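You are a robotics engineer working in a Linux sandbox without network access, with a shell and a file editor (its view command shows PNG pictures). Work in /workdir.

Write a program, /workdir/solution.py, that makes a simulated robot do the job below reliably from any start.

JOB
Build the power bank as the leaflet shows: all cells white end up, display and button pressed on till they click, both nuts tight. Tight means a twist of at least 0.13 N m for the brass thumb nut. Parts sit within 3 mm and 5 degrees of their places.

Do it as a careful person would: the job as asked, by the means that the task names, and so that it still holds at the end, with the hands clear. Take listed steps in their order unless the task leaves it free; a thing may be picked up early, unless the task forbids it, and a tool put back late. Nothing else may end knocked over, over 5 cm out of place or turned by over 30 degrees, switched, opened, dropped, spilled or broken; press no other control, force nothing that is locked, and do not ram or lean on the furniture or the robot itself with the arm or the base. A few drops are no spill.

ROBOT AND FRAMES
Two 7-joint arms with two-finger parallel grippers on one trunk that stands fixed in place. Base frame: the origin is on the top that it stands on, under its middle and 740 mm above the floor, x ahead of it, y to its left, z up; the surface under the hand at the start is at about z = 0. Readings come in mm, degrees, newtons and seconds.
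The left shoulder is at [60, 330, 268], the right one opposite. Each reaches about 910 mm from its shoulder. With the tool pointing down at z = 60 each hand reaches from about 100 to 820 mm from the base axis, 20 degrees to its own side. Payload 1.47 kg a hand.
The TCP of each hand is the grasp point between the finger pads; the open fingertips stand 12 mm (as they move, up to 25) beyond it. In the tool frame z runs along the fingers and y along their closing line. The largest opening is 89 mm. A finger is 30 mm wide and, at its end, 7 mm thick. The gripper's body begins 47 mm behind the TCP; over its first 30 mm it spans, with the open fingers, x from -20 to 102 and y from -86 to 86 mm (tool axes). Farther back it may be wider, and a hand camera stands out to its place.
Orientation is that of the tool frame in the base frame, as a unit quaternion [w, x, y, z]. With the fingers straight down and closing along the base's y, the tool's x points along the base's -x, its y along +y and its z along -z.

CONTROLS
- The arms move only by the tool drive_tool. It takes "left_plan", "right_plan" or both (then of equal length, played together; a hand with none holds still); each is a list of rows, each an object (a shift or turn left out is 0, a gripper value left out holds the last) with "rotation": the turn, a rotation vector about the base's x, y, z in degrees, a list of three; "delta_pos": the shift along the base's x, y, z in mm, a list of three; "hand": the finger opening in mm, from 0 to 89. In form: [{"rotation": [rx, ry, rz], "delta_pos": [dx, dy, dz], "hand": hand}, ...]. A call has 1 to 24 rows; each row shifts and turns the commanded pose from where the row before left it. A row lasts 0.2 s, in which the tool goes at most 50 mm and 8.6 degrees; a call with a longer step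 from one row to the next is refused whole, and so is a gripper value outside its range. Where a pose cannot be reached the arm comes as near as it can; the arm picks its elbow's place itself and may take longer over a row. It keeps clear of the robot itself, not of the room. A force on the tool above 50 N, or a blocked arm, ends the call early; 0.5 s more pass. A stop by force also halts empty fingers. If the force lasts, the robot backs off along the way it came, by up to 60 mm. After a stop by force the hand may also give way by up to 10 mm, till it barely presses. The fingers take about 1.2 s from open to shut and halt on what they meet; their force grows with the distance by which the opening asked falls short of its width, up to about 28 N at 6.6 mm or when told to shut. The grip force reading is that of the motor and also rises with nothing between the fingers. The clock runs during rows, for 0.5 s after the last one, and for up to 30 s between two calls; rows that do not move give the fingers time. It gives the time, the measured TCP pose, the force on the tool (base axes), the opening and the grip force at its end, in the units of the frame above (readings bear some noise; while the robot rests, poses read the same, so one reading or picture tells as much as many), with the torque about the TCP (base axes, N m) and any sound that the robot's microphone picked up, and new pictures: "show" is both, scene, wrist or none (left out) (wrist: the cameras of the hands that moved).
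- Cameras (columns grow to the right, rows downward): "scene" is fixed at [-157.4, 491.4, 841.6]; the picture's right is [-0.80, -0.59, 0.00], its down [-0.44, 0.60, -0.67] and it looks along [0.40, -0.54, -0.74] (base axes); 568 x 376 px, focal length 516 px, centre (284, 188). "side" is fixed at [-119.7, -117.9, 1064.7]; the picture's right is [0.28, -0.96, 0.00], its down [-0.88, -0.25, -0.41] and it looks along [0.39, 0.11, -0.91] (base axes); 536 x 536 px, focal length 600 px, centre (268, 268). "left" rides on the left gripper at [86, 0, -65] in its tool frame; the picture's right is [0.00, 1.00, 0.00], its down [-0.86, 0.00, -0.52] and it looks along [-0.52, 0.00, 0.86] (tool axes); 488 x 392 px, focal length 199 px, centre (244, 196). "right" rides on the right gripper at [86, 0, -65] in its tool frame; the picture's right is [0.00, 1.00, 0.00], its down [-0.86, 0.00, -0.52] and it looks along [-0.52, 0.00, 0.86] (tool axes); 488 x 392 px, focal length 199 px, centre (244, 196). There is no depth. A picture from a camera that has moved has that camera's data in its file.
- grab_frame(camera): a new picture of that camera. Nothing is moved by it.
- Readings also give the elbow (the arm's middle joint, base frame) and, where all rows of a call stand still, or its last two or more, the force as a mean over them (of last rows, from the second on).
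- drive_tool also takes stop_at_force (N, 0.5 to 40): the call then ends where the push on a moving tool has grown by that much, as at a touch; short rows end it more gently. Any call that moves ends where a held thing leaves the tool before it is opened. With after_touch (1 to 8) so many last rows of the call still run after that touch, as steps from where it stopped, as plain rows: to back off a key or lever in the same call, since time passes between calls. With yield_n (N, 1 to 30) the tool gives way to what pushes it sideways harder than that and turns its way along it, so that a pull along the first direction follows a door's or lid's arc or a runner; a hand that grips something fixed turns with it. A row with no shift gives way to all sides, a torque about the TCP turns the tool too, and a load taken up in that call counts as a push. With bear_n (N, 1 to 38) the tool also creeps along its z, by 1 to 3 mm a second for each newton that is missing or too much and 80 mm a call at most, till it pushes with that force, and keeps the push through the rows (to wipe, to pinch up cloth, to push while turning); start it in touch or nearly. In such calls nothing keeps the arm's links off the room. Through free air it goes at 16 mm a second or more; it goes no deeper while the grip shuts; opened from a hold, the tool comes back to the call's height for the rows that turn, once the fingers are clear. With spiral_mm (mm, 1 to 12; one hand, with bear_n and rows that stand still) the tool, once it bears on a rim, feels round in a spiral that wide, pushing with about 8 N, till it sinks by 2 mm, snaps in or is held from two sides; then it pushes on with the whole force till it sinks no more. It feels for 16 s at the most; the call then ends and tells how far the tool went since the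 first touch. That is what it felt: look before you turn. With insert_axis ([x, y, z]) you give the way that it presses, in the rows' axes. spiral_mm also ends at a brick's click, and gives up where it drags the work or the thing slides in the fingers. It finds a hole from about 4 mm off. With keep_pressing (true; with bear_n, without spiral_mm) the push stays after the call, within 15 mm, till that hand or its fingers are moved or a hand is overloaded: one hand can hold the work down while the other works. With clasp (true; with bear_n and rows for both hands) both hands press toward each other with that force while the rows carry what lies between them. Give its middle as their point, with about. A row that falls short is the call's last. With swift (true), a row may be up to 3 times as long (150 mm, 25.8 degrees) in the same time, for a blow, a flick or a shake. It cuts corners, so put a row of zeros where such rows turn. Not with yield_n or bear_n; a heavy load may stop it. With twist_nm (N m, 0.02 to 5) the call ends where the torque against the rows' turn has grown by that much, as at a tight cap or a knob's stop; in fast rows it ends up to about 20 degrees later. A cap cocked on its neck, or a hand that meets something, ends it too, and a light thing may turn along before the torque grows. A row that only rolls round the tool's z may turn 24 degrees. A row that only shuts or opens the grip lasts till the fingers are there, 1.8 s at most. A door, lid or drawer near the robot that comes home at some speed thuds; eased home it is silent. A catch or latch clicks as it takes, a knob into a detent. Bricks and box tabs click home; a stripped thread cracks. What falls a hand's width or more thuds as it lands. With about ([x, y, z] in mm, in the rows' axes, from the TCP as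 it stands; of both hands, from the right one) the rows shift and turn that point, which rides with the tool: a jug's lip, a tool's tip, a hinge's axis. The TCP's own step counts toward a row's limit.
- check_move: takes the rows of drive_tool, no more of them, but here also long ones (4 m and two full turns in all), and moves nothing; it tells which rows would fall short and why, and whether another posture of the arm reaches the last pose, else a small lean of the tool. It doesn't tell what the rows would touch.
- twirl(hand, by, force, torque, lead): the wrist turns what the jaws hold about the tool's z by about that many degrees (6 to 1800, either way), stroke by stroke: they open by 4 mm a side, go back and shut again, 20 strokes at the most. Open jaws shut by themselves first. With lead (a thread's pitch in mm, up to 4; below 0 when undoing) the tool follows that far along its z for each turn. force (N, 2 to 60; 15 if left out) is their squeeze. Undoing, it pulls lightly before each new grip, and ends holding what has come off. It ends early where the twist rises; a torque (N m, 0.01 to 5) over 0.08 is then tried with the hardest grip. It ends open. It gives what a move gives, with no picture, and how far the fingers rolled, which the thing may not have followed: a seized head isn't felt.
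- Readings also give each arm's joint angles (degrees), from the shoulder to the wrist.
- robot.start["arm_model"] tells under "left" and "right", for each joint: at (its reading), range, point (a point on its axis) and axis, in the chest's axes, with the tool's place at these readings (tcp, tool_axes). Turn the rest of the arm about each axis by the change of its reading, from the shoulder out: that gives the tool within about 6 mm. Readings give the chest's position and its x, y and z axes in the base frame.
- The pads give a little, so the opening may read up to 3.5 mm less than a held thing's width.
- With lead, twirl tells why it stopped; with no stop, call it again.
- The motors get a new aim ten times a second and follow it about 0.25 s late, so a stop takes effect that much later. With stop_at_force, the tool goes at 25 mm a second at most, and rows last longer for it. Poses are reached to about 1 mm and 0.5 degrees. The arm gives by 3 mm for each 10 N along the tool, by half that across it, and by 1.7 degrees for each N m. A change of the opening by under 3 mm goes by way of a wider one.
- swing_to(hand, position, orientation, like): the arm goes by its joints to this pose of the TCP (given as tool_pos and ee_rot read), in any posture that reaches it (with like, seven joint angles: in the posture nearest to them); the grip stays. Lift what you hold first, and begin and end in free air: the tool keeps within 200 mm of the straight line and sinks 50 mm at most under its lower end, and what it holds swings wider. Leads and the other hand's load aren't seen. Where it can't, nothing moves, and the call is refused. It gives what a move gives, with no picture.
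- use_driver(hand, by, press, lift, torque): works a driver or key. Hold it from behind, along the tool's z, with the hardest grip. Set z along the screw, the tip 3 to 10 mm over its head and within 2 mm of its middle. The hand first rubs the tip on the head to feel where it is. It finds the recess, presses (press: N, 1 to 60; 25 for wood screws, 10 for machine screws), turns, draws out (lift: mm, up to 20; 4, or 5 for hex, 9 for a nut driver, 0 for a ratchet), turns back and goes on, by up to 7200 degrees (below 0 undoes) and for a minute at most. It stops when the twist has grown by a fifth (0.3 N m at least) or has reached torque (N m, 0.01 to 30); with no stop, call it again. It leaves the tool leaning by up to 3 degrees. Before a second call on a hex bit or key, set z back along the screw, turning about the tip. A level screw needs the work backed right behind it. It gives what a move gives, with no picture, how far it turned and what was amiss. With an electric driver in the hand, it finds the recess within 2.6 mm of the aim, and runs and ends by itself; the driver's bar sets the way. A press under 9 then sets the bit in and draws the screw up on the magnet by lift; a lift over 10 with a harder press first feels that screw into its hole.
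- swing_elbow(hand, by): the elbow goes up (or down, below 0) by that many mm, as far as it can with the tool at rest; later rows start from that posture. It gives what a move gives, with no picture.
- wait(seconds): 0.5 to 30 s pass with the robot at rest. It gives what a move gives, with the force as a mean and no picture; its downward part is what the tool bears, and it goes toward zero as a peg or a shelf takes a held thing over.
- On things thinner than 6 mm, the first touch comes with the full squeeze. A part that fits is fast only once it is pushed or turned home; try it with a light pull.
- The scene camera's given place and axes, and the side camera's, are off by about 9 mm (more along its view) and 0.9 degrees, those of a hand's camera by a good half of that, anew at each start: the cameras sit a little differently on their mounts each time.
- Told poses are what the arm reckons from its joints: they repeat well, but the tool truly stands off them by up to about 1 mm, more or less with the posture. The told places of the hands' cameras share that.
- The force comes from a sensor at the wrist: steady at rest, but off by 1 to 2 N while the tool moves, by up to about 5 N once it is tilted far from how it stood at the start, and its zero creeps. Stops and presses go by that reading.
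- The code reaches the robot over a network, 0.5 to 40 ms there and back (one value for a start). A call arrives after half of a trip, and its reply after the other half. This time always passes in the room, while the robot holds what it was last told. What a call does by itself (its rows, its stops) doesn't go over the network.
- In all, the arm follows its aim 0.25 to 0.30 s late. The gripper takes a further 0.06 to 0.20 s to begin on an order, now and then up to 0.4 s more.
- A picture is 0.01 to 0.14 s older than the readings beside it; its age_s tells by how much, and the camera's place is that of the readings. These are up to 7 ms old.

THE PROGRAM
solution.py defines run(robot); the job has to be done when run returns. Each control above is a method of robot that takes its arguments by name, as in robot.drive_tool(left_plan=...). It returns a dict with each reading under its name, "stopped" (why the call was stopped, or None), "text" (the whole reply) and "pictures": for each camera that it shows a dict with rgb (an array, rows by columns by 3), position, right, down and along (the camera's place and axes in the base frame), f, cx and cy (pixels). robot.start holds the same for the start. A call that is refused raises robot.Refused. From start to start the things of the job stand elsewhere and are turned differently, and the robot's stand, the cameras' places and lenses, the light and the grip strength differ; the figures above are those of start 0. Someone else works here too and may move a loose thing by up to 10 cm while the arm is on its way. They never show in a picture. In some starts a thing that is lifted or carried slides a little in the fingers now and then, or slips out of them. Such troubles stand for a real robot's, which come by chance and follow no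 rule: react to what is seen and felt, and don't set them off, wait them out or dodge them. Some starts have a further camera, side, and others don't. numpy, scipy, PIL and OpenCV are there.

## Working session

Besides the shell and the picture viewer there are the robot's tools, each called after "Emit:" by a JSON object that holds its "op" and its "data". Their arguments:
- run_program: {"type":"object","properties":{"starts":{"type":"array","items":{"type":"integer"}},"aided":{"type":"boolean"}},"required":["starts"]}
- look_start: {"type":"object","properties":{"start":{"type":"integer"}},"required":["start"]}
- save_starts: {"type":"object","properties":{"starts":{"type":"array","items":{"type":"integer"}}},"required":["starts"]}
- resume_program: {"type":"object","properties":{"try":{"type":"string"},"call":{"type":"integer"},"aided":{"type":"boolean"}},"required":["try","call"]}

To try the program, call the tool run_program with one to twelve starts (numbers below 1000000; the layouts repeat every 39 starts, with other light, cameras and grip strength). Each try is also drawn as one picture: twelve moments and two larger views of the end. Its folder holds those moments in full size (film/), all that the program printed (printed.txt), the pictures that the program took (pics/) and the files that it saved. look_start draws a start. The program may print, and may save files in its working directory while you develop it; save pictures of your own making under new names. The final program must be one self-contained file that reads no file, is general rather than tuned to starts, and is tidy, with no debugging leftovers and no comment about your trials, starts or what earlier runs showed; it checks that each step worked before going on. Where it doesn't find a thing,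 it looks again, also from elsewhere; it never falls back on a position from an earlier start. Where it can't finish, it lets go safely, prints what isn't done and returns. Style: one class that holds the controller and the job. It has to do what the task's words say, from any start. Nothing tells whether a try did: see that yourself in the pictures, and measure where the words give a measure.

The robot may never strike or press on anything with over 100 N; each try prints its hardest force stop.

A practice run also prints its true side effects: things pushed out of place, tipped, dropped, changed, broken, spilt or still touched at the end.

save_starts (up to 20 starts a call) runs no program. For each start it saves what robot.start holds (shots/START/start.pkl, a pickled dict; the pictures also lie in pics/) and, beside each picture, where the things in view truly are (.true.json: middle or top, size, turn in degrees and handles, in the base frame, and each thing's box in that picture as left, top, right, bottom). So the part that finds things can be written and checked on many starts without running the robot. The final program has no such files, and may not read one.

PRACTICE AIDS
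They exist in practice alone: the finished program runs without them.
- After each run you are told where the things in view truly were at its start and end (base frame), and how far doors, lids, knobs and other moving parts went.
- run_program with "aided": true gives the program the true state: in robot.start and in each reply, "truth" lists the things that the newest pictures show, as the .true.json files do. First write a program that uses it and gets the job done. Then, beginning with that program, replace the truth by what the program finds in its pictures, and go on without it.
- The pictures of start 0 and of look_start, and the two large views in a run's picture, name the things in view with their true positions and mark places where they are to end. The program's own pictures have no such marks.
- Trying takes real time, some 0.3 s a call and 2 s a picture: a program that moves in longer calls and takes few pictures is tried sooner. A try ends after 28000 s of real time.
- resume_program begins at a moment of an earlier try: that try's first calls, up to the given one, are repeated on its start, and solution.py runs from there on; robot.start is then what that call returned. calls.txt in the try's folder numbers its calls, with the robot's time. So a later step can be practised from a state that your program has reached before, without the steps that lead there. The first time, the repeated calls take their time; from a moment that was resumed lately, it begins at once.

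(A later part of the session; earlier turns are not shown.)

```bash
cd /workdir && cat src/60_seeing.py
```

```text
    # ------------------------------------------------------------------ seeing

    def view(self, hand, picture):
        axes = np.array([picture["right"], picture["down"], picture["along"]]).T
        tool, load = self.tool(hand), self.loads[hand]
        tool[:3, :3] = Rotation.from_matrix(axes @ NOMINAL_MOUNT[:3, :3].T).as_matrix()
        fingers = placed(tool, gripper_blinds(self.width(hand)))
        held = placed(tool @ load.in_hand, load.kind.solids) if load else []
        view = view_of(picture, tool @ self.mounts[hand], fingers + held + self.posts())
        view.hand, view.tool, view.fingers, view.colours = hand, tool, fingers, colours_of(view)
        return view

    def look(self, hand):
        self.call("wait", seconds=0.5)
        return self.view(hand, self.call("grab_frame", camera=hand)["pictures"][hand])

    def look_from(self, hand, offsets):
        """A view from the first of these offsets, along the tool's level axes, that the arm can get to."""
        arm, home, shape = self.arms[hand], self.aims[hand], self.shape(hand)
        for offset in offsets:
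            tool = shift(*(level(home)[:3, :3] @ offset)) @ home
            posture, reached = solve_joints(arm, tool, self.joints(hand), 6)
            if (reached[0] and joint_room(arm, posture)[0] > 4 and self.travel_gaps(hand, posture, shape)[0] > 5
                    and self.can_move(hand, tool)):
                self.move(hand, tool)
                break
        return self.look(hand)

    def table_area(self, centre=None, reach=0.0):
        """The part of the table that things can be on; with a centre, as much of it as lies within reach of that."""
        area = np.array([-60, self.room[0].pose[1, 3] + 100, self.room[1].pose[0, 3] - 100, 440])
        if centre is None:
            return area
        x, y = np.clip(centre[:2, 3], area[:2], area[2:])
        return np.clip([x - reach, y - reach, x + reach, y + reach], np.tile(area[:2], 2), np.tile(area[2:], 2))

    def look_round(self, area, thoroughness):
        """Takes pictures from above till each patch of the area is seen that well; gives them."""
        patches = grid(np.arange(area[0] + 30, min(area[2], 640), 25), np.arange(area[1] + 30, area[3] - 30, 25), [10])
        patches = patches[gap_to(self.room + self.posts(), patches[:, None] + (0, 0, 50), np.zeros(1)) > 20]
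        shape, blank = hand_shape(89), SimpleNamespace(**vars(self.overview[0]))

        def worth(camera):
            blank.pose = camera
            pixels, inside = project(blank, patches)
            inside &= (pixels[:, 1] < 225) & ~hidden(camera[:3, 3], patches, self.posts() + self.room[2:])
            return inside * np.minimum(sharpness(camera, patches), 0.6)

        table = self.table_area()
        stations = [shift(x, y, 225) @ turn(z=yaw) @ DOWN for x, y, yaw in self.random.uniform(
            (max(80, area[0] - 60), max(table[1] + 90, area[1] - 60), 0),
            (min(560, area[2] + 120), min(table[3] - 60, area[3] + 60), 360), (400, 3))]
        stations = [tool for tool in stations
                    if gap_to(self.room + self.posts(), apply(tool, shape.centres), shape.radii) > 20]
        if not stations:
            return []
        worths = np.array([worth(tool @ NOMINAL_MOUNT) for tool in stations])
        needed, views = np.full(len(patches), thoroughness), []
        for hand in [hand for hand in HANDS if self.loads[hand]] or sorted(HANDS, key=self.is_parked):
            own = patches[:, 1] > (-np.inf if hand == "right" else -150 if self.is_parked("right") else 60)
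            untried = np.ones(len(stations), bool)
            for _ in range(4 if hand == "left" else 10):
                gains = np.minimum(worths, needed * own).sum(1) * untried
                for k in np.argsort(-gains)[:40]:
                    untried[k] = False
                    cost, posture = self.best_posture(hand, [stations[k]], shape)
                    if cost < 6:
                        break
                if gains[k] < 5 or cost >= 6:
                    break
                try:
                    self.travel(hand, posture, stations[k], None if self.loads[hand] else 89)
                except RuntimeError:
                    continue
                views.append(self.look(hand))
                needed = np.maximum(0, needed - worths[k])
        return views

    def missing(self, kind):
        held = [load for load in self.loads.values() if load]
        return kind.part.count - sum(thing.kind.part is kind.part for thing in self.things + self.built + held)

    def forget(self, thing):
        self.things = [other for other in self.things if other is not thing]

    def take_stock(self, views, kinds, area):
        """Adds to the known things those of the kinds that are still missing and that the views show."""
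        found = [thing for kind in kinds if self.missing(kind) for thing in find(kind, views, area) if is_sure(thing)]
        for thing in sorted(found, key=lambda thing: -thing.support):
            if self.missing(thing.kind) and not any(overlap(thing, other) for other in self.things + self.built[:1]):
                trace("found", thing)
                self.things.append(thing)

    def survey(self):
        """Finds the room and the parts, and with them where exactly the cameras sit on the hands."""
        self.overview = [self.view(hand, self.robot.start["pictures"][hand]) for hand in HANDS]
        self.room = room_from(self.overview)
        for attempt in range(3):
            self.overview += self.look_round(self.table_area(), 0.55)
            for _ in range(2):
                self.take_stock(self.overview, PARTS + (RACK, TRAY), self.table_area())
                adjust_mounts(self.mounts, self.overview,
                              [thing for thing in self.things if not thing.kind.leans and thing.kind in PARTS])
            self.room = room_from(self.overview)
            trace("survey", len(self.overview), [kind.name for kind in PARTS + (RACK, TRAY) if self.missing(kind)])
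            if not any(self.missing(kind) for kind in PARTS):
                break
        for thing in self.things:
            near = best_views(self.overview, thing.pose[:3, 3] + (0, 0, thing.kind.height), 4)
            thing.pose = fit_lying(thing.kind, thing.pose, near, 1.5)[0]

    def search(self, kind, centre=None):
        """Looks for a part that is missing: round where it was last, or else all over the table."""
        area = self.table_area(centre, 160)
        trace("search", kind.name, area)
        views, count = self.look_round(area, 0.9), len(self.things)
        self.take_stock(views, [kind.part], area)
        if kind.part is CELL:
            self.take_stock(views, [FALLEN_CELL], area)
        for thing in self.things[count:]:
            if thing.kind is FALLEN_CELL:
                self.find_white_end(thing, views)

    def find_white_end(self, fallen, views):
        """Turns a fallen cell's pose so that its x points to the white end, looking again till that is plain."""
        for _ in range(3):
            if abs(white_end(fallen, views, self.others(fallen))) > 0.25:
                break
            views = views + self.look_round(self.table_area(fallen.pose, 200), 0.5)
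        trace("white end", white_end(fallen, views, self.others(fallen)), len(views))
        if white_end(fallen, views, self.others(fallen)) < 0:
            fallen.pose = fallen.pose @ turn(z=180)

    def watch(self, view):
        """Looks anew for the parts near the hand that the view does not show in their places."""
        moved = []
        for thing in self.things:
            blinds = self.others(thing)
            if (thing.kind.part in PARTS and np.linalg.norm((thing.pose - view.tool)[:2, 3]) < 200
                    and share_seen(thing, view, blinds) > 0.4
                    and fit_lying(thing.kind, thing.pose, [view], 1.5, blinds)[1] < 0.32):
                moved.append(thing)
        if moved:
            self.rise(view.hand)
            for thing in moved:
                self.forget(thing)
            for thing in moved:
                self.search(thing.kind, thing.pose)
            raise RuntimeError("the %s is not where it was" % moved[0].kind.name)

    def refit(self, thing, views, off):
        """Corrects a loose thing's pose from new views."""
        pose, support, amount = fit_lying(thing.kind, thing.pose, views, off, self.others(thing))
        trace("refit", thing, pose, support, amount)
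        if support > 0.36 and amount > 12:
            thing.pose = pose
        self.watch(views[-1])

    def refit_load(self, hand, view, doubt=0.25):
        """Corrects how the part sits in the fingers. It has slid in them if that fits the view better by doubt."""
        load, view = self.loads[hand], SimpleNamespace(**{**vars(view), "blinds": view.fingers})
        yaw = 0.5 if load.kind.turns else 0.01
        firm, slid = (fit(load.kind.edges, view.tool @ load.gripped, [view], spread)
                      for spread in ((0.8, 0.3, 0.4, 0.4, 0.8, yaw), (4, 0.3, 4, 0.5, 6, yaw)))
        pose, support, amount = slid if slid[1] > firm[1] + doubt else firm
        trace("load", load, inverse(view.tool) @ pose, support, amount)
        if slid[1] > firm[1] + 0.1:
            trace("SLID" if pose is slid[0] else "slid?", firm[1], slid[1], _d(view.tool @ load.gripped, slid[0]))
        load.in_hand = inverse(view.tool) @ pose

    def move_assembly(self, pose):
        for part in self.built:
            part.pose = level(pose, 0) @ part.seat

    def fit_assembly(self, parts, views, off):
        """Fits these of the built parts to the views; gives the base's pose and how well they bear it out."""
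        edges = np.concatenate([placed_edges(part.seat, part.kind.edges) for part in parts])
        pose, support, amount = fit(edges, self.built[0].pose, views, (off, off, 0.4, 0.01, 0.01, 0.7 * off),
                                    self.others(None))
        trace("assembly", self.built[0], pose, support, amount)
        return level(pose), support if amount > 30 else None

    def sight_assembly(self, views):
        """Corrects the assembly's pose from new views, and looks for it if the newest one does not show it there."""
        home = self.built[0].pose
        self.move_assembly(self.fit_assembly(self.built, views, 2)[0])
        support = self.fit_assembly(self.built, views[-1:], 0.5)[1]
        if support is None or support > 0.28:
            return self.watch(views[-1])
        self.rise(views[-1].hand)
        area = self.table_area(home, 180)
        views = self.look_round(area, 1.3)
        outline = SimpleNamespace(**{**vars(BASE), "colour": SOLID_COLOURS})
        best = 0.3, home
        for start in [home] + [pose for pose, _ in colour_matches(outline, views, area, 6)] if views else []:
            self.move_assembly(start @ turn(z=180 * (start[:3, 0] @ home[:3, 0] < 0)))
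            self.move_assembly(self.fit_assembly(self.built, views, 4)[0])
            pose, support = self.fit_assembly(self.built, views, 1.5)
            best = max(best, (support or 0, pose), key=lambda entry: entry[0])
        self.move_assembly(best[1])
        raise RuntimeError("the power bank is not where it was")

    def is_seated(self, kind, seat, view):
        """Whether the view shows a part of the kind in that seat."""
        self.move_assembly(self.fit_assembly(self.built, [view], 1.5)[0])
        blinds = self.solids(part for part in self.built if part.seat is not seat)
        pose, support, amount = fit(kind.edges, self.built[0].pose @ seat, [view], (1, 1, 2, 0.5, 0.5, 0.5), blinds)
        trace("seated", SimpleNamespace(kind=kind, pose=self.built[0].pose @ seat), pose, support, amount)
        return support > 0.4
```

```bash
cd /workdir && sed -n 1,270p src/70_handling.py
```

```text
    # ------------------------------------------------------------------ choosing how to hold a part

    def solids(self, things):
        return [solid for thing in things for solid in placed(thing.pose, thing.kind.solids)]

    def others(self, but):
        return self.solids(thing for thing in self.things + self.built if thing is not but)

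    def obstacles(self, but=None):
        return self.others(but) + self.room + self.posts()

    def column_gaps(self, tool, opening, obstacles, stops=(0,), upright=np.inf):
        """The gripper's gap to the obstacles on its way down, for each of some heights above a pose."""
        shape = hand_shape(opening)
        way = np.array([lifted(tool, rise, upright) for rise in np.r_[stops, max(stops) + RISES]])
        gaps = gap_to(obstacles, apply(way, shape.centres), shape.radii, 12.0)
        gaps = np.minimum(gaps, (apply(way, shape.bulk[:, :3])[..., 2] - shape.bulk[:, 3]).min(1) - 3)
        return np.minimum.accumulate(gaps[::-1])[::-1][:len(stops)]

    def best_approach(self, hand, options, shape, near):
        """Of options for coming down, the cheapest that the arm can follow, with the arm's posture at its top."""
        best = np.inf, None, None
        for option in sorted(options, key=lambda option: option.cost):
            if option.cost + 0.8 < best[0]:
                cost, posture = self.best_posture(hand, option.way, shape, near)
                best = min(best, (option.cost + cost, option, posture), key=lambda entry: entry[0])
        return best

    def pick_options(self, thing, grip, flat=False):
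        """Ways to come down on a thing with a grip; with flat, also ways that take no heed of its lean."""
        kind, obstacles, options = thing.kind, self.obstacles(thing), []
        load = load_balls(kind.part, inverse(grip.pose) @ kind.stance)
        leans = [(0, np.eye(4))] + [(3, as_if_flat(thing))] * int(flat and tilt_of(thing.pose) > 3)
        ways = ways_round(kind) if kind.part is kind else [np.eye(4)]
        for extra, turned in [(extra, lean @ way) for extra, lean in leans for way in ways]:
            tool = thing.pose @ turned @ grip.pose
            way = [above(tool, grip.hanging, kind.upright), lifted(tool, kind.upright), tool]
            if tilt_of(tool) > 15 and gap_to(obstacles, apply(np.array(poses_between(way[1], way[0], 15, 9)),
                                                              load[:, :3]), load[:, 3]).min() < 2:
                continue
            gaps = {play: self.column_gaps(tool, grip.width + play, obstacles, upright=kind.upright)[0] for play in (9, 5)
                    if self.column_gaps(tool, grip.width + play, self.solids([thing]), upright=kind.upright)[0] > 0}
            costs = [(1.5 * (play == 5) + 0.06 * max(0, 12 - gap) ** 2, play) for play, gap in gaps.items() if gap > 0.8]
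            for failed in thing.failed:
                extra += 4 * (distance(tool, failed) < 20) * (1 + (tool[:3, 0] @ failed[:3, 0] > 0.9))
            if costs:
                options.append(SimpleNamespace(cost=min(costs)[0] + extra, way=way, turned=turned,
                                               opening=grip.width + min(costs)[1]))
        return options

    def place_options(self, load, goals, but=None):
        obstacles, options, drops = self.obstacles(but), [], np.arange(load.kind.drop + 1)
        for goal in [goal @ turned for goal in goals for turned in ways_round(load.kind)]:
            gaps = self.column_gaps(goal @ inverse(load.in_hand), load.grip.width + 5, obstacles, drops)
            costs = 0.05 * np.maximum(0, 8 - gaps) ** 2 + 5 * np.maximum(0, 1.5 - gaps)
            drop = np.argmin(costs + 0.6 * drops)
            tool = shift(z=drop) @ goal @ inverse(load.in_hand)
            if gaps[drop] > -0.5 and tool[2, 2] < 0:
                options.append(SimpleNamespace(cost=costs[drop] + 0.1 * drop, way=[above(tool, load.grip.hanging), tool],
                                               goal=goal, drop=drop))
        return options

    def plan(self, thing, spots=None):
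        """The best hand and grip with which to take the thing to a free seat, or else to one of the spots."""
        best, kind = SimpleNamespace(cost=np.inf), thing.kind
        goals = self.free_seats(kind.part) if spots is None else spots
        for grip in [grip for grip in kind.grips if grip.fits or spots is not None]:
            if grip.cost + 2 > best.cost:
                break
            load = SimpleNamespace(kind=kind.part, grip=grip, in_hand=inverse(grip.pose) @ kind.stance)
            picks = self.pick_options(thing, grip, spots is not None)
            places = self.place_options(load, goals, thing) if picks else []
            for hand in HANDS if places else []:
                cost, pick, posture = self.best_approach(hand, picks, hand_shape(grip.width + 9), self.joints(hand))
                if grip.cost + cost < best.cost:
                    rest, place, _ = self.best_approach(hand, places, hand_shape(grip.width + 5, load), posture)
                    if grip.cost + cost + rest < best.cost:
                        best = SimpleNamespace(cost=grip.cost + cost + rest, thing=thing, hand=hand, grip=grip,
                                               spots=spots, posture=posture, turned=pick.turned,
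                                               opening=pick.opening, goal=place.goal)
        return best

    def free_seats(self, kind):
        return [self.built[0].pose @ seat for seat in kind.seats
                if not any(part.kind is kind and distance(part.seat, seat) < 1 for part in self.built)]

    def strain(self, points):
        """For each hand, how awkward it is to work at the points: close to its foot, far off, or by the camera post."""
        spans = np.array([np.linalg.norm((points - self.arms[hand].foot)[..., :2], axis=-1) for hand in HANDS])
        return (np.maximum(0, 290 - spans) / 15 + np.maximum(0, spans - 630) ** 2 / 1000
                + np.maximum(0, 170 - np.linalg.norm(points[..., :2], axis=-1)) / 20)

    def free_spots(self, kind, cost):
        """Some poses on bare table at which a part has room; cost rates the places of its ends, lower being better."""
        points = map_points((60, -720, 560, 360))
        bare = colour_shares(self.overview, points, [BLUE])[0] > 0.6
        for solid in self.vacated:
            bare |= depth_outside(solid, points + (0, 0, 1)) < 10
        for solid in self.obstacles():
            bare &= depth_outside(solid, points + (0, 0, 1)) > 0
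        room = cv2.distanceTransform(np.pad(bare, 1).astype(np.uint8), cv2.DIST_L2, 5)[1:-1, 1:-1] * MAP_STEP
        yaws = np.arange(0, 180, 15 if kind.turns else 180)
        poses = np.array([shift(x, y) for x, y in grid(np.arange(120, 501, 10), np.arange(-660, 301, 10))])
        poses = (poses[:, None] @ np.array([turn(z=yaw) for yaw in yaws])).reshape(-1, 4, 4)
        ends = apply(poses, grid(np.linspace(-1, 1, 3) * (kind.length - kind.width) / 2, [0], [0]))
        rows, columns = ((ends - points[0, 0])[..., :2] / MAP_STEP).astype(int).transpose(2, 0, 1)
        gaps = room[rows, columns].min(1) - kind.width / 2
        costs = np.where(gaps > 14, cost(ends) + np.maximum(0, 45 - gaps) / 12, np.inf)
        spots = []
        while len(spots) < 4 and costs.min() < np.inf:
            spots.append(poses[costs.argmin()])
            costs[np.linalg.norm(poses[:, :3, 3] - spots[-1][:3, 3], axis=1) < 35] = np.inf
        return spots

    def handy_spots(self, kind):
        """Free spots that both hands get to."""
        return self.free_spots(kind, lambda ends: self.strain(ends).max(-1).sum(0))

    def choose(self, kind):
        """The plan for the next thing to pick up: a part to fit, or one that first has to go to a handier spot."""
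        things = sorted((thing for thing in self.things if thing.kind.part is kind),
                        key=lambda thing: distance(thing.pose, self.built[0].pose) + 300 * len(thing.failed))
        plans = []
        for thing in things:
            plans.append(self.plan(thing))
            if plans[-1].cost < EASY_COST:
                return plans[-1]
        for thing in things[:2]:
            def apart(other, thing=thing):
                return min(distance(other.pose, thing.pose) - thing.kind.length / 2,
                           distance(other.pose, self.built[0].pose) - BASE.length / 2) - other.kind.length / 2

            near = sorted((other for other in self.things if other.kind.part in PARTS and other is not thing), key=apart)
            for other in [thing] + [other for other in near[:3] if apart(other) < 80]:
                detour = self.plan(other, self.handy_spots(other.kind.part))
                if detour.cost + 2 < min(plan.cost for plan in plans):
                    as_it_is = dict(vars(other))
                    other.kind, other.pose = other.kind.part, detour.goal
                    rest = self.plan(thing).cost
                    if rest == np.inf and other is not thing:
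                        rest = self.plan(thing, self.handy_spots(kind)).cost + EASY_COST
                    vars(other).update(as_it_is)
                    detour.cost += rest
                    plans.append(detour)
        return min(plans, key=lambda plan: plan.cost)

    def choose_for_base(self):
        """A plan to move the base if the arms that get to the parts can hardly work on it where it is, or None."""
        base = next(thing for thing in self.things if thing.kind is BASE)
        fetching = self.strain(np.array([(250, 0, 0)] + [thing.pose[:3, 3] for thing in self.things
                                                         if thing.kind in PARTS[1:]]))
        fetching -= fetching.min(0)

        def cost(ends):
            working = self.strain(ends).max(-1)
            return (fetching[:, None] + working[..., None]).min(0).max(-1)

        def cost_at(pose):
            return cost(apply(pose, [(-31, 0, 0), (31, 0, 0)])[None])[0]

        trace("base", cost_at(base.pose))
        if cost_at(base.pose) > 3.5 and len(base.failed) < 3:
            for spot in self.free_spots(BASE, cost):
                plan = self.plan(base, [spot])
                if plan.cost < np.inf and cost_at(spot) < cost_at(base.pose) - 1.5:
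                    return plan
        return None

    # ------------------------------------------------------------------ picking up and putting down

    def pick(self, plan):
        thing, hand, kind, grip = plan.thing, plan.hand, plan.thing.kind, plan.grip
        clear = max((top_of(kind) if grip.tips > kind.height else kind.height) - grip.tips + 12, 25)

        def tool(height):
            return lifted(thing.pose @ plan.turned @ grip.pose, height, kind.upright)

        def feel_down(height, force, mm):
            return self.feel(hand, (tool(height) - self.aims[hand])[:3, 3], force, mm)

        thing.failed.append(tool(0))
        self.travel(hand, plan.posture, above(tool(0), grip.hanging, kind.upright), plan.opening)
        views = [self.look(hand)]
        self.refit(thing, views, 3)
        self.move(hand, above(tool(0), grip.hanging, kind.upright))
        if not self.can_move(hand, tool(kind.upright), tool(0)):
            raise RuntimeError("the arm cannot get down to the %s that way" % kind.name)
        self.creep(hand, tool(clear))
        self.refit(thing, views + [self.look(hand)], 1.5)
        self.move(hand, tool(clear))
        if not any(feel_down(height, 3, 3) for height in sorted({kind.upright, 3}, reverse=True)):
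            feel_down(-4 if kind is PLATE and thing.pose[2, 3] < 3 else 0, 2, 1)
        short = (self.tool(hand) - tool(0))[2, 3]
        if short > 2.5 or np.linalg.norm((self.tool(hand) - tool(0))[:2, 3]) > 4:
            raise RuntimeError("something is in the way of the fingers")
        self.set_opening(hand, grip.width - 2)
        self.set_opening(hand, 0)
        trace("grip", short, self.width(hand), self.force(hand))
        if not -4.5 < self.width(hand) - grip.width < 2:
            self.set_opening(hand, plan.opening)
            raise RuntimeError("the grip on the %s failed" % kind.name)
        self.forget(thing)
        self.vacated += [] if kind.leans or kind.part is CELL else self.solids([thing])
        self.take_hold(hand, kind, thing.pose @ plan.turned, grip, plan.spots)
        way = [lifted(self.aims[hand], height, kind.upright) for height in (3, 10, 20, 35)]
        stopped = self.drive(hand, way + poses_between(way[-1], above(self.aims[hand], grip.hanging, kind.upright), 25, 8))
        if stopped:
            raise RuntimeError(stopped)

    def take_hold(self, hand, kind, pose, grip, spots=None):
        """Notes that the fingers have shut on a part; with spots, it is bound for one of them and not for its seat."""
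        in_hand = inverse(self.tool(hand)) @ pose
        in_hand[1, 3] = inverse(grip.pose)[1, 3]
        self.loads[hand] = SimpleNamespace(kind=kind.part, grip=grip, spots=spots, slipped=False,
                                           in_hand=in_hand @ kind.stance, gripped=in_hand @ kind.stance)

    def rise(self, hand):
        load = self.loads[hand]
        clear = above(self.aims[hand], load.grip.hanging if load else 0)
        if distance(clear, self.aims[hand]) > 2:
            self.move(hand, clear, mm=25)

    def back_out(self, hand):
        """Rises on a clear way that the arm can take: straight up, along the fingers, or leaning and turning."""
        load, start, shape = self.loads[hand], self.aims[hand], self.shape(hand)
        hanging = load.grip.hanging if load else 0
        if distance(above(start, hanging), start) < 2:
            return
        inward = (self.arms[hand].foot - start[:3, 3]) * (1, 1, 0)
        targets = [above(start, hanging, 0)] * int(tilt_of(start) > 15) + [
            shift(*(lean * inward / np.linalg.norm(inward))) @ above(start, hanging) @ turn(z=yaw)
            for lean, yaw in grid((0, 25, -25, 50), (0, 25, -25, 50, -50))]

        def scrapes(target):
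            way = np.array([start] + poses_between(start, target, 5, 5))
            gaps = gap_to(self.obstacles(), apply(way, shape.centres), shape.radii)
            return gaps.min() < min(gaps[0], 2) - 1

        for target in sorted(targets, key=lambda target: target is not targets[0] and scrapes(target)):
            if self.can_move(hand, target):
                return self.move(hand, target, mm=15)
        raise RuntimeError("the %s hand cannot rise" % hand)

    def carry(self, hand, goals):
        """Brings the held part over the handiest of the goals; gives that and how far above it to let go."""
        load, shape = self.loads[hand], self.shape(hand)
        options = self.place_options(load, goals)
        _, option, posture = self.best_approach(hand, options, shape, self.joints(hand))
        if option is None:
            load.spots = self.handy_spots(load.kind) + self.free_spots(load.kind, lambda ends: self.strain(ends)[
                HANDS.index(hand)].max(-1))
            raise RuntimeError("the %s cannot be brought there as it is held" % load.kind.name)
        self.travel(hand, posture, option.way[0])
        return option.goal, option.drop

    def release(self, hand):
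        self.set_opening(hand, self.loads[hand].grip.width + 5)
        self.loads[hand] = None

    def put_down(self, hand):
        """Stands the held part on a free spot of the table."""
        load = self.loads[hand]
        goal, _ = self.carry(hand, load.spots or [])
        view = self.look(hand)
        self.watch(view)
        self.refit_load(hand, view, 0.15)
        self.creep(hand, shift(z=12) @ goal @ inverse(load.in_hand))
        self.feel(hand, (0, 0, -20), 2, 1)
        self.things.append(SimpleNamespace(kind=load.kind, pose=goal, failed=[]))
        self.release(hand)
```

```bash
cd /workdir && sed -n 270,530p src/70_handling.py; cat dev.py; cat exp_run.py; cat build.sh
```

```text
        self.release(hand)
        self.rise(hand)
        self.refit(self.things[-1], [self.look(hand)], 3)

    # ------------------------------------------------------------------ fitting a part

    def held_height(self, hand, frame):
        """How high the underside of the held part is in the assembly."""
        return (inverse(frame) @ self.tool(hand) @ self.loads[hand].in_hand)[2, 3]

    def lower(self, hand, frame, height, mm):
        """Lowers the held part toward a height in the assembly till it bears on something; gives the height reached."""
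        if self.held_height(hand, frame) > height + 0.5:
            self.feel(hand, (0, 0, height - self.held_height(hand, frame)), 2.5, mm)
        trace("lower", height, self.held_height(hand, frame), self.force(hand))
        return self.held_height(hand, frame)

    def work_down(self, hand, frame, height, enough, mm, forces):
        """Lowers the held part toward a height, and eases it on with each force in turn where it sticks too early."""
        for force in forces:
            if self.lower(hand, frame, height, mm) < enough:
                return True
            self.ease_down(hand, force)
            trace("eased", self.held_height(hand, frame), self.force(hand))
        return self.held_height(hand, frame) < enough

    def insert(self, hand, frame, seat, drop):
        """Pushes the lined-up part home; tells whether it got there. A nut only comes to rest on its rod."""
        kind, home = self.loads[hand].kind, seat[2, 3]
        if kind in (BUTTON, DISPLAY):
            self.lower(hand, frame, home - 4, 0.7)
            for force in (4, 6, 9):
                if "snap" not in self.heard:
                    self.ease_down(hand, force)
                    trace("eased", self.held_height(hand, frame), self.force(hand))
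            return "snap" in self.heard
        if kind is NUT:
            self.work_down(hand, frame, home, home, 0.7, [3])
            return home + 2 < self.held_height(hand, frame) < kind.entry - 0.5
        return (self.work_down(hand, frame, kind.entry - 5, kind.entry - 3.8, 0.7, (4, 6))
                and self.work_down(hand, frame, home + (drop or -3), home + kind.drop + 1.7, 2.5, (4, 6, 9)))

    def install(self, hand):
        """Fits the held part to the assembly, lets go of it and checks that it sits."""
        load = self.loads[hand]
        kind, base = load.kind, self.built[0].pose
        goal, drop = self.carry(hand, self.free_seats(kind))
        seat = inverse(base) @ goal
        views = [self.look_from(hand, ASIDE)]
        self.refit_load(hand, views[0])
        self.sight_assembly(views)
        hover = shift(z=max(kind.entry + 12 - seat[2, 3], 25)) @ seat
        self.move(hand, above(self.built[0].pose @ hover @ inverse(load.in_hand), load.grip.hanging))
        self.heard = ""
        for attempt, offset in enumerate(SEARCH_OFFSETS):
            self.creep(hand, self.built[0].pose @ hover @ inverse(load.in_hand))
            views.append(self.look(hand))
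            self.refit_load(hand, views[-1], 0.05 if attempt == 1 else 0.25)
            self.sight_assembly(views)
            frame = self.fit_assembly([part for part in self.built if part.kind is kind.guide], views, 0.5)[0]
            lined_up = frame @ shift(z=kind.entry + 3.5 - seat[2, 3]) @ seat @ shift(*offset)
            self.settle(hand, lined_up @ inverse(load.in_hand), load.in_hand[:3, 3])
            if self.insert(hand, frame, seat, drop):
                break
            self.move(hand, shift(z=hover[2, 3] - self.held_height(hand, frame)) @ self.aims[hand], mm=10)
            views = []
        else:
            load.spots = self.handy_spots(kind)
            raise RuntimeError("the %s does not go on" % kind.name)
        self.add_part(kind, seat)
        try:
            if kind is NUT:
                self.tighten(hand, frame)
        finally:
            self.release(hand)
        self.rise(hand)
        self.check_seat(hand)

    def add_part(self, kind, seat):
        """Notes a fitted part. The board may go on either way round; it then sets the way for all others."""
        self.built.append(SimpleNamespace(kind=kind, seat=seat, pose=self.built[0].pose @ seat, failed=[], tight=False))
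        if kind is BOARD and seat[0, 0] < 0:
            for part in self.built[1:]:
                part.seat = turn(z=180) @ part.seat
            self.move_assembly(self.built[0].pose @ turn(z=180))

    def check_seat(self, hand):
        """Looks whether the last part has stayed in its seat. If it turns up on the table, it counts as loose again."""
        part = self.built[-1]
        if not (self.is_seated(part.kind, part.seat, self.look(hand))
                or self.is_seated(part.kind, part.seat, self.look_from(hand, ASIDE))):
            self.built.pop()
            count = len(self.things)
            self.search(part.kind, part.pose)
            if len(self.things) == count:
                self.built.append(part)

    def twirl(self, hand, degrees):
        stopped = self.call("twirl", hand=hand, by=degrees, lead=np.copysign(NUT_PITCH, degrees),
                            torque=NUT_TORQUE)["stopped"]
        self.aims[hand] = self.tool(hand)
        return stopped

    def bears_twist(self, hand):
        """Measures whether the nut between the fingers bears more twist than is asked for."""
        self.set_opening(hand, 0)
        turns = [self.aims[hand] @ turn(z=angle) for angle in np.arange(0.5, 12.1, 0.5)]
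        return "torque grew" in (self.drive(hand, turns, twist_nm=NUT_TORQUE - 0.02) or "")

    def tighten(self, hand, frame):
        """Runs the nut down its rod till it is tight on the lid. One that jams higher up is undone and started anew."""
        home = NUT.seats[0][2, 3]
        for _ in range(6):
            if self.twirl(hand, 1800) and self.bears_twist(hand):
                trace("tight", self.held_height(hand, frame))
                if self.held_height(hand, frame) < home + 4:
                    return
                self.twirl(hand, -900)
                self.set_opening(hand, 0)
                self.ease_down(hand, 3)
            if self.held_height(hand, frame) < home - 3:
                break
        raise RuntimeError("the nut does not come tight")

    def check_nut(self, nut):
        """Takes hold of a nut on its rod once more, tries its twist, and tightens it if it gives."""
        grip = NUT.grips[0]
        options, shape = self.pick_options(nut, grip), hand_shape(grip.width + 9)
        (_, option, posture), hand = min(((self.best_approach(hand, options, shape, self.joints(hand)), hand)
                                          for hand in HANDS), key=lambda entry: entry[0][0])
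        if option is None:
            raise RuntimeError("the nut is out of reach")
        nut.failed.append(option.way[-1])
        self.travel(hand, posture, option.way[0], option.opening)
        views = [self.look_from(hand, ASIDE), self.look_from(hand, [np.negative(ASIDE[0])])]
        self.sight_assembly(views)
        frame = self.built[0].pose
        pose = max((fit(NUT.edges, shift(z=z) @ nut.pose, views, (0.4, 0.4, 1.5, 0.01, 0.01, 0.01), self.others(nut))
                    for z in (0, 3, 6)), key=lambda result: result[1])[0]
        trace("nut", pose[2, 3])
        self.move(hand, shift(z=25) @ pose @ option.turned @ grip.pose)
        self.settle(hand, shift(z=12) @ pose @ option.turned @ grip.pose, (0, 0, 0))
        self.feel(hand, (0, 0, -12), 3, 2)
        self.take_hold(hand, NUT, pose @ option.turned, grip)
        try:
            if not (self.bears_twist(hand) and pose[2, 3] < nut.seat[2, 3] + 3):
                self.tighten(hand, frame)
            nut.tight = abs(self.width(hand) - grip.width) < 4
        finally:
            self.release(hand)
        self.rise(hand)

    # ------------------------------------------------------------------ the job

    def advance(self, kind):
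        """Fits a part of the kind, or brings it or something in its way to a handier spot."""
        hand = next((hand for hand in HANDS if self.loads[hand]), None)
        if hand is None:
            if not any(thing.kind.part is kind for thing in self.things):
                self.search(kind)
            if not any(thing.kind.part is kind for thing in self.things):
                raise RuntimeError("no %s is found" % kind.name)
            plan = self.choose_for_base() if kind is BASE else self.choose(kind)
            if plan is None:
                base = next(thing for thing in self.things if thing.kind is BASE)
                self.forget(base)
                self.built.append(SimpleNamespace(kind=BASE, seat=np.eye(4), pose=base.pose))
                return
            if plan.cost == np.inf:
                raise RuntimeError("no %s is within reach" % kind.name)
            trace("plan", plan.thing.kind.name, plan.hand, plan.cost, plan.opening, tilt_of(plan.grip.pose), plan.grip.width,
                  plan.spots and plan.goal[:2, 3])
            hand = plan.hand
            self.pick(plan)
        if self.loads[hand].spots is None:
            self.install(hand)
        else:
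            self.put_down(hand)

    def recover(self):
        """After a step went wrong: brings the hands up, and looks for what they have lost."""
        self.call("wait", seconds=1.5)
        for hand in HANDS:
            load, self.aims[hand] = self.loads[hand], self.tool(hand)
            lost = load and (load.slipped or abs(self.width(hand) - load.grip.width) > 5)
            if lost:
                self.loads[hand] = None
            self.back_out(hand)
            if lost:
                self.find_lost(hand, load.kind)

    def find_lost(self, hand, kind):
        """A part that slipped out of the fingers lies on the table, or has fallen into a seat below them."""
        tool = self.tool(hand)
        for goal in self.free_seats(kind) if self.built and kind not in (BASE, BUTTON, DISPLAY) else []:
            seat = inverse(self.built[0].pose) @ goal
            if np.linalg.norm((goal - tool)[:2, 3]) < 45 and self.is_seated(kind, seat, self.look(hand)):
                return self.add_part(kind, seat)
        return self.search(kind, tool)

    def persist(self, step, done):
        """Repeats a step till it is done, taking it up again after any trouble; tells whether it got done."""
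        troubled = False
        for _ in range(ATTEMPTS):
            if done():
                return True
            try:
                if troubled:
                    self.recover()
                troubled = False
                if not done():
                    step()
            except (RuntimeError, self.robot.Refused) as trouble:
                print("Trouble: %s." % trouble)
                troubled = True
        return done()

    def count(self, kind):
        return sum(part.kind is kind for part in self.built)

    def fit_part(self, kind):
        before = self.count(kind)
        return self.persist(lambda: self.advance(kind), lambda: self.count(kind) > before)

    def assemble(self):
        """Goes through the leaflet's steps; gives what is not done."""
        for step, kind in enumerate(PARTS):
            while self.count(kind) < kind.count:
                if not self.fit_part(kind):
                    return [kind.name for kind in PARTS[step:]]
        return ["tightening a nut" for nut in self.built[-NUT.count:]
                if not self.persist(lambda nut=nut: self.check_nut(nut), lambda nut=nut: nut.tight)]

    def clear_hands(self):
        """Puts down what the hands still hold, and stands the arms upright."""
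        self.recover()
        for hand in HANDS:
            if self.loads[hand]:
                self.put_down(hand)
        for hand in HANDS:
            self.park(hand)

    def build(self):
        left_over = ["everything"]
        try:
            self.survey()
            left_over = self.assemble()
        finally:
            self.persist(self.clear_hands, lambda: all(self.is_parked(hand) and not self.loads[hand] for hand in HANDS))
            print("Not done: %s." % ", ".join(left_over) if left_over else "The power bank is built.")


def run(robot):
    PowerBankBuilder(robot).build()
# ---- development only
import pickle as _pickle, time as _time, os as _os, glob as _glob
np.set_printoptions(suppress=True,precision=2,linewidth=170)
def _logged(cls):
    plain=cls.call
    def call(self,control,**a):
        if not hasattr(self,'log'): self.log=[]; self.ncall=0; self.tag=''
        self.ncall+=1
        j0=self.joints(a['hand']) if control=='swing_to' else None
        try: r=plain(self,control,**a)
        except self.robot.Refused as e:
            tprint('  REFUSED',self.ncall,control,str(e)[:60],np.round(a.get('like',0)))
            if control=='swing_to':
                with open('swings.txt','a') as f: _print(self.ncall,a['hand'],*np.r_[j0,a['like'],np.full(7,np.nan)].round(1),0,file=f)
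            raise
        if control=='swing_to':
            with open('swings.txt','a') as f: _print(self.ncall,a['hand'],*np.r_[j0,a['like'],self.joints(a['hand'])].round(1),r['time']-self.readings.get('time',0),file=f)
        if control=='swing_to' and np.abs(self.joints(a['hand'])-a['like']).max()>15: tprint('  OFF',self.ncall,np.round(a['like']),self.joints(a['hand']).round())
        if r.get('stopped') and 'by as much as was asked' not in r['stopped']: tprint('  STOP',self.ncall,control,r['stopped'])
        extra={k:v for k,v in r.items() if not k.startswith(HANDS+('stopped',)) and k not in('stops so far','every row is in reach','hardest press of base, trunk or arm so far','text','stopped','pictures','truth','time','taken','chest position','chest axes','head pan, tilt')}
        if extra: tprint('  extra',self.ncall,extra)
        if 'time' in r: self.readings['time']=r['time']
        for c,p in r.get('pictures',{}).items():
            self.log.append(dict(n=self.ncall,truth=r.get('truth'),load=self.loads.get(c) and (self.loads[c].kind.name,self.loads[c].in_hand),tag=self.tag,cam=c,mount=self.mounts.get(c),pic={k:v for k,v in p.items() if k!='rgb'},readings={k:v for k,v in self.readings.items() if k not in('pictures','text','truth','arm_model')}))
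        self.last=r
        return r
    cls.call=call
_logged(PowerBankBuilder)
def _save(b): _pickle.dump(getattr(b,'log',[]),open('log.pkl','wb'))
_KINDS={k.name:k for k in PARTS+(RACK,TRAY,FALLEN_CELL)}
class _P(_pickle.Pickler):
    def persistent_id(self,o):
        if isinstance(o,SimpleNamespace) and hasattr(o,'edges') and _KINDS.get(getattr(o,'name',0)) is o: return o.name
class _U(_pickle.Unpickler):
    def persistent_load(self,n): return _KINDS[n]
def _checkpoint(b,name=''):
    st={k:v for k,v in vars(b).items() if k not in('robot','log','last','overview','readings')}
    st['readings']={k:v for k,v in b.readings.items() if k not in('pictures','text','truth')}
    st['overview']=[SimpleNamespace(**{**vars(v),'image':v.image.astype(np.float16)}) for v in b.overview] if name=='survey' else None
    _P(open('state_%04d.pkl'%(0 if name=='survey' else b.ncall),'wb')).dump(st); tprint('== checkpoint',name,'call',b.ncall,'t',b.readings.get('time'))
def _restore(robot,path,first=None):
    b=PowerBankBuilder.__new__(PowerBankBuilder); vars(b).update(_U(open(path,'rb')).load()); b.robot=robot; b.log=[]; b.parked={h:arm_state(b.arms[h],PARKED)[1][0] for h in HANDS}
    if b.overview is None: b.overview=(_U(open(first,'rb')).load()['overview'] if first else []) or []
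    for v in b.overview: v.image=v.image.astype(np.float32)
    return b
def _p(T): return '(%.1f %.1f %.1f y%.1f t%.1f)'%(*T[:3,3],yaw_of(T),tilt_of(T))
def _d(A,B):
    d,r=step_between(np.eye(4),inverse(A)@B); return '[%.2f %.2f %.2f|%.2f %.2f %.2f]'%(*d,*r)
QUIET=set()
_print=print
def tprint(*a,**k):
    with open('trace.txt','a') as f: _print(*a,file=f,**k)
def print(*a,**k):
    if _os.path.basename(_os.getcwd())!='workdir': tprint('!!',*a,**k)
    _print(*a,**k)
def trace(what,*a):
    out=[]
    if what in QUIET or _os.path.basename(_os.getcwd())=='workdir' and 'all' not in QUIET: return
    if what=='miss': tprint('(%.1f %.1f)'%tuple(a[0]),end=''); return
    if what in('refit','assembly','target','seated'):
        t,pose,s,n=a; out=[t.kind.name.split()[-1],_p(pose),_d(t.pose,pose),'%.2f/%.0f'%(s,n)]
    elif what=='found':
        t=a[0]; out=[t.kind.name,_p(t.pose),'%.2f %.2f'%(t.support,t.match)]
    elif what=='load':
        l,pose,s,n=a; out=[_d(l.in_hand,pose),'now',_d(DOWN,pose),'%.2f/%.0f'%(s,n)]
    else: out=[np.round(x,2) if isinstance(x,(float,np.ndarray)) else x for x in a]
    (_print if 'all' in QUIET else tprint)(' ',what,*out)
def _sync(b,n):
    b.readings.update({k:v for k,v in b.robot.start.items() if k.startswith(HANDS)}); b.aims={h:b.tool(h) for h in HANDS}; b.ncall=n
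def _patch(cls):
    fit_part,assemble=cls.fit_part,cls.assemble
    def fp(self,kind):
        self.tag=kind.name.split()[-1]; tprint('---',kind.name,self.ncall,self.readings.get('time'),'cpu %.0f'%_time.process_time())
        r=fit_part(self,kind); _checkpoint(self,kind.name); return r
    def asm(self):
        if not self.built: _checkpoint(self,'survey')
        return assemble(self)
    cls.fit_part,cls.assemble=fp,asm
_patch(PowerBankBuilder)
def run(robot):
    import traceback
    b=PowerBankBuilder(robot)
    try: b.build()
    except Exception as e:
        tprint(traceback.format_exc()); _print('CRASH',repr(e)[:100])
    finally: _save(b); tprint('end',b.ncall,b.readings.get('time'),'cpu %.0f'%_time.process_time())
#!/bin/bash
cd /workdir; cat src/*.py > core.py
if [ -n "$1" ]; then cat core.py dev.py "$@" > solution.py; else cp core.py solution.py; fi
python3 -m py_compile solution.py && wc -l solution.py; date
```

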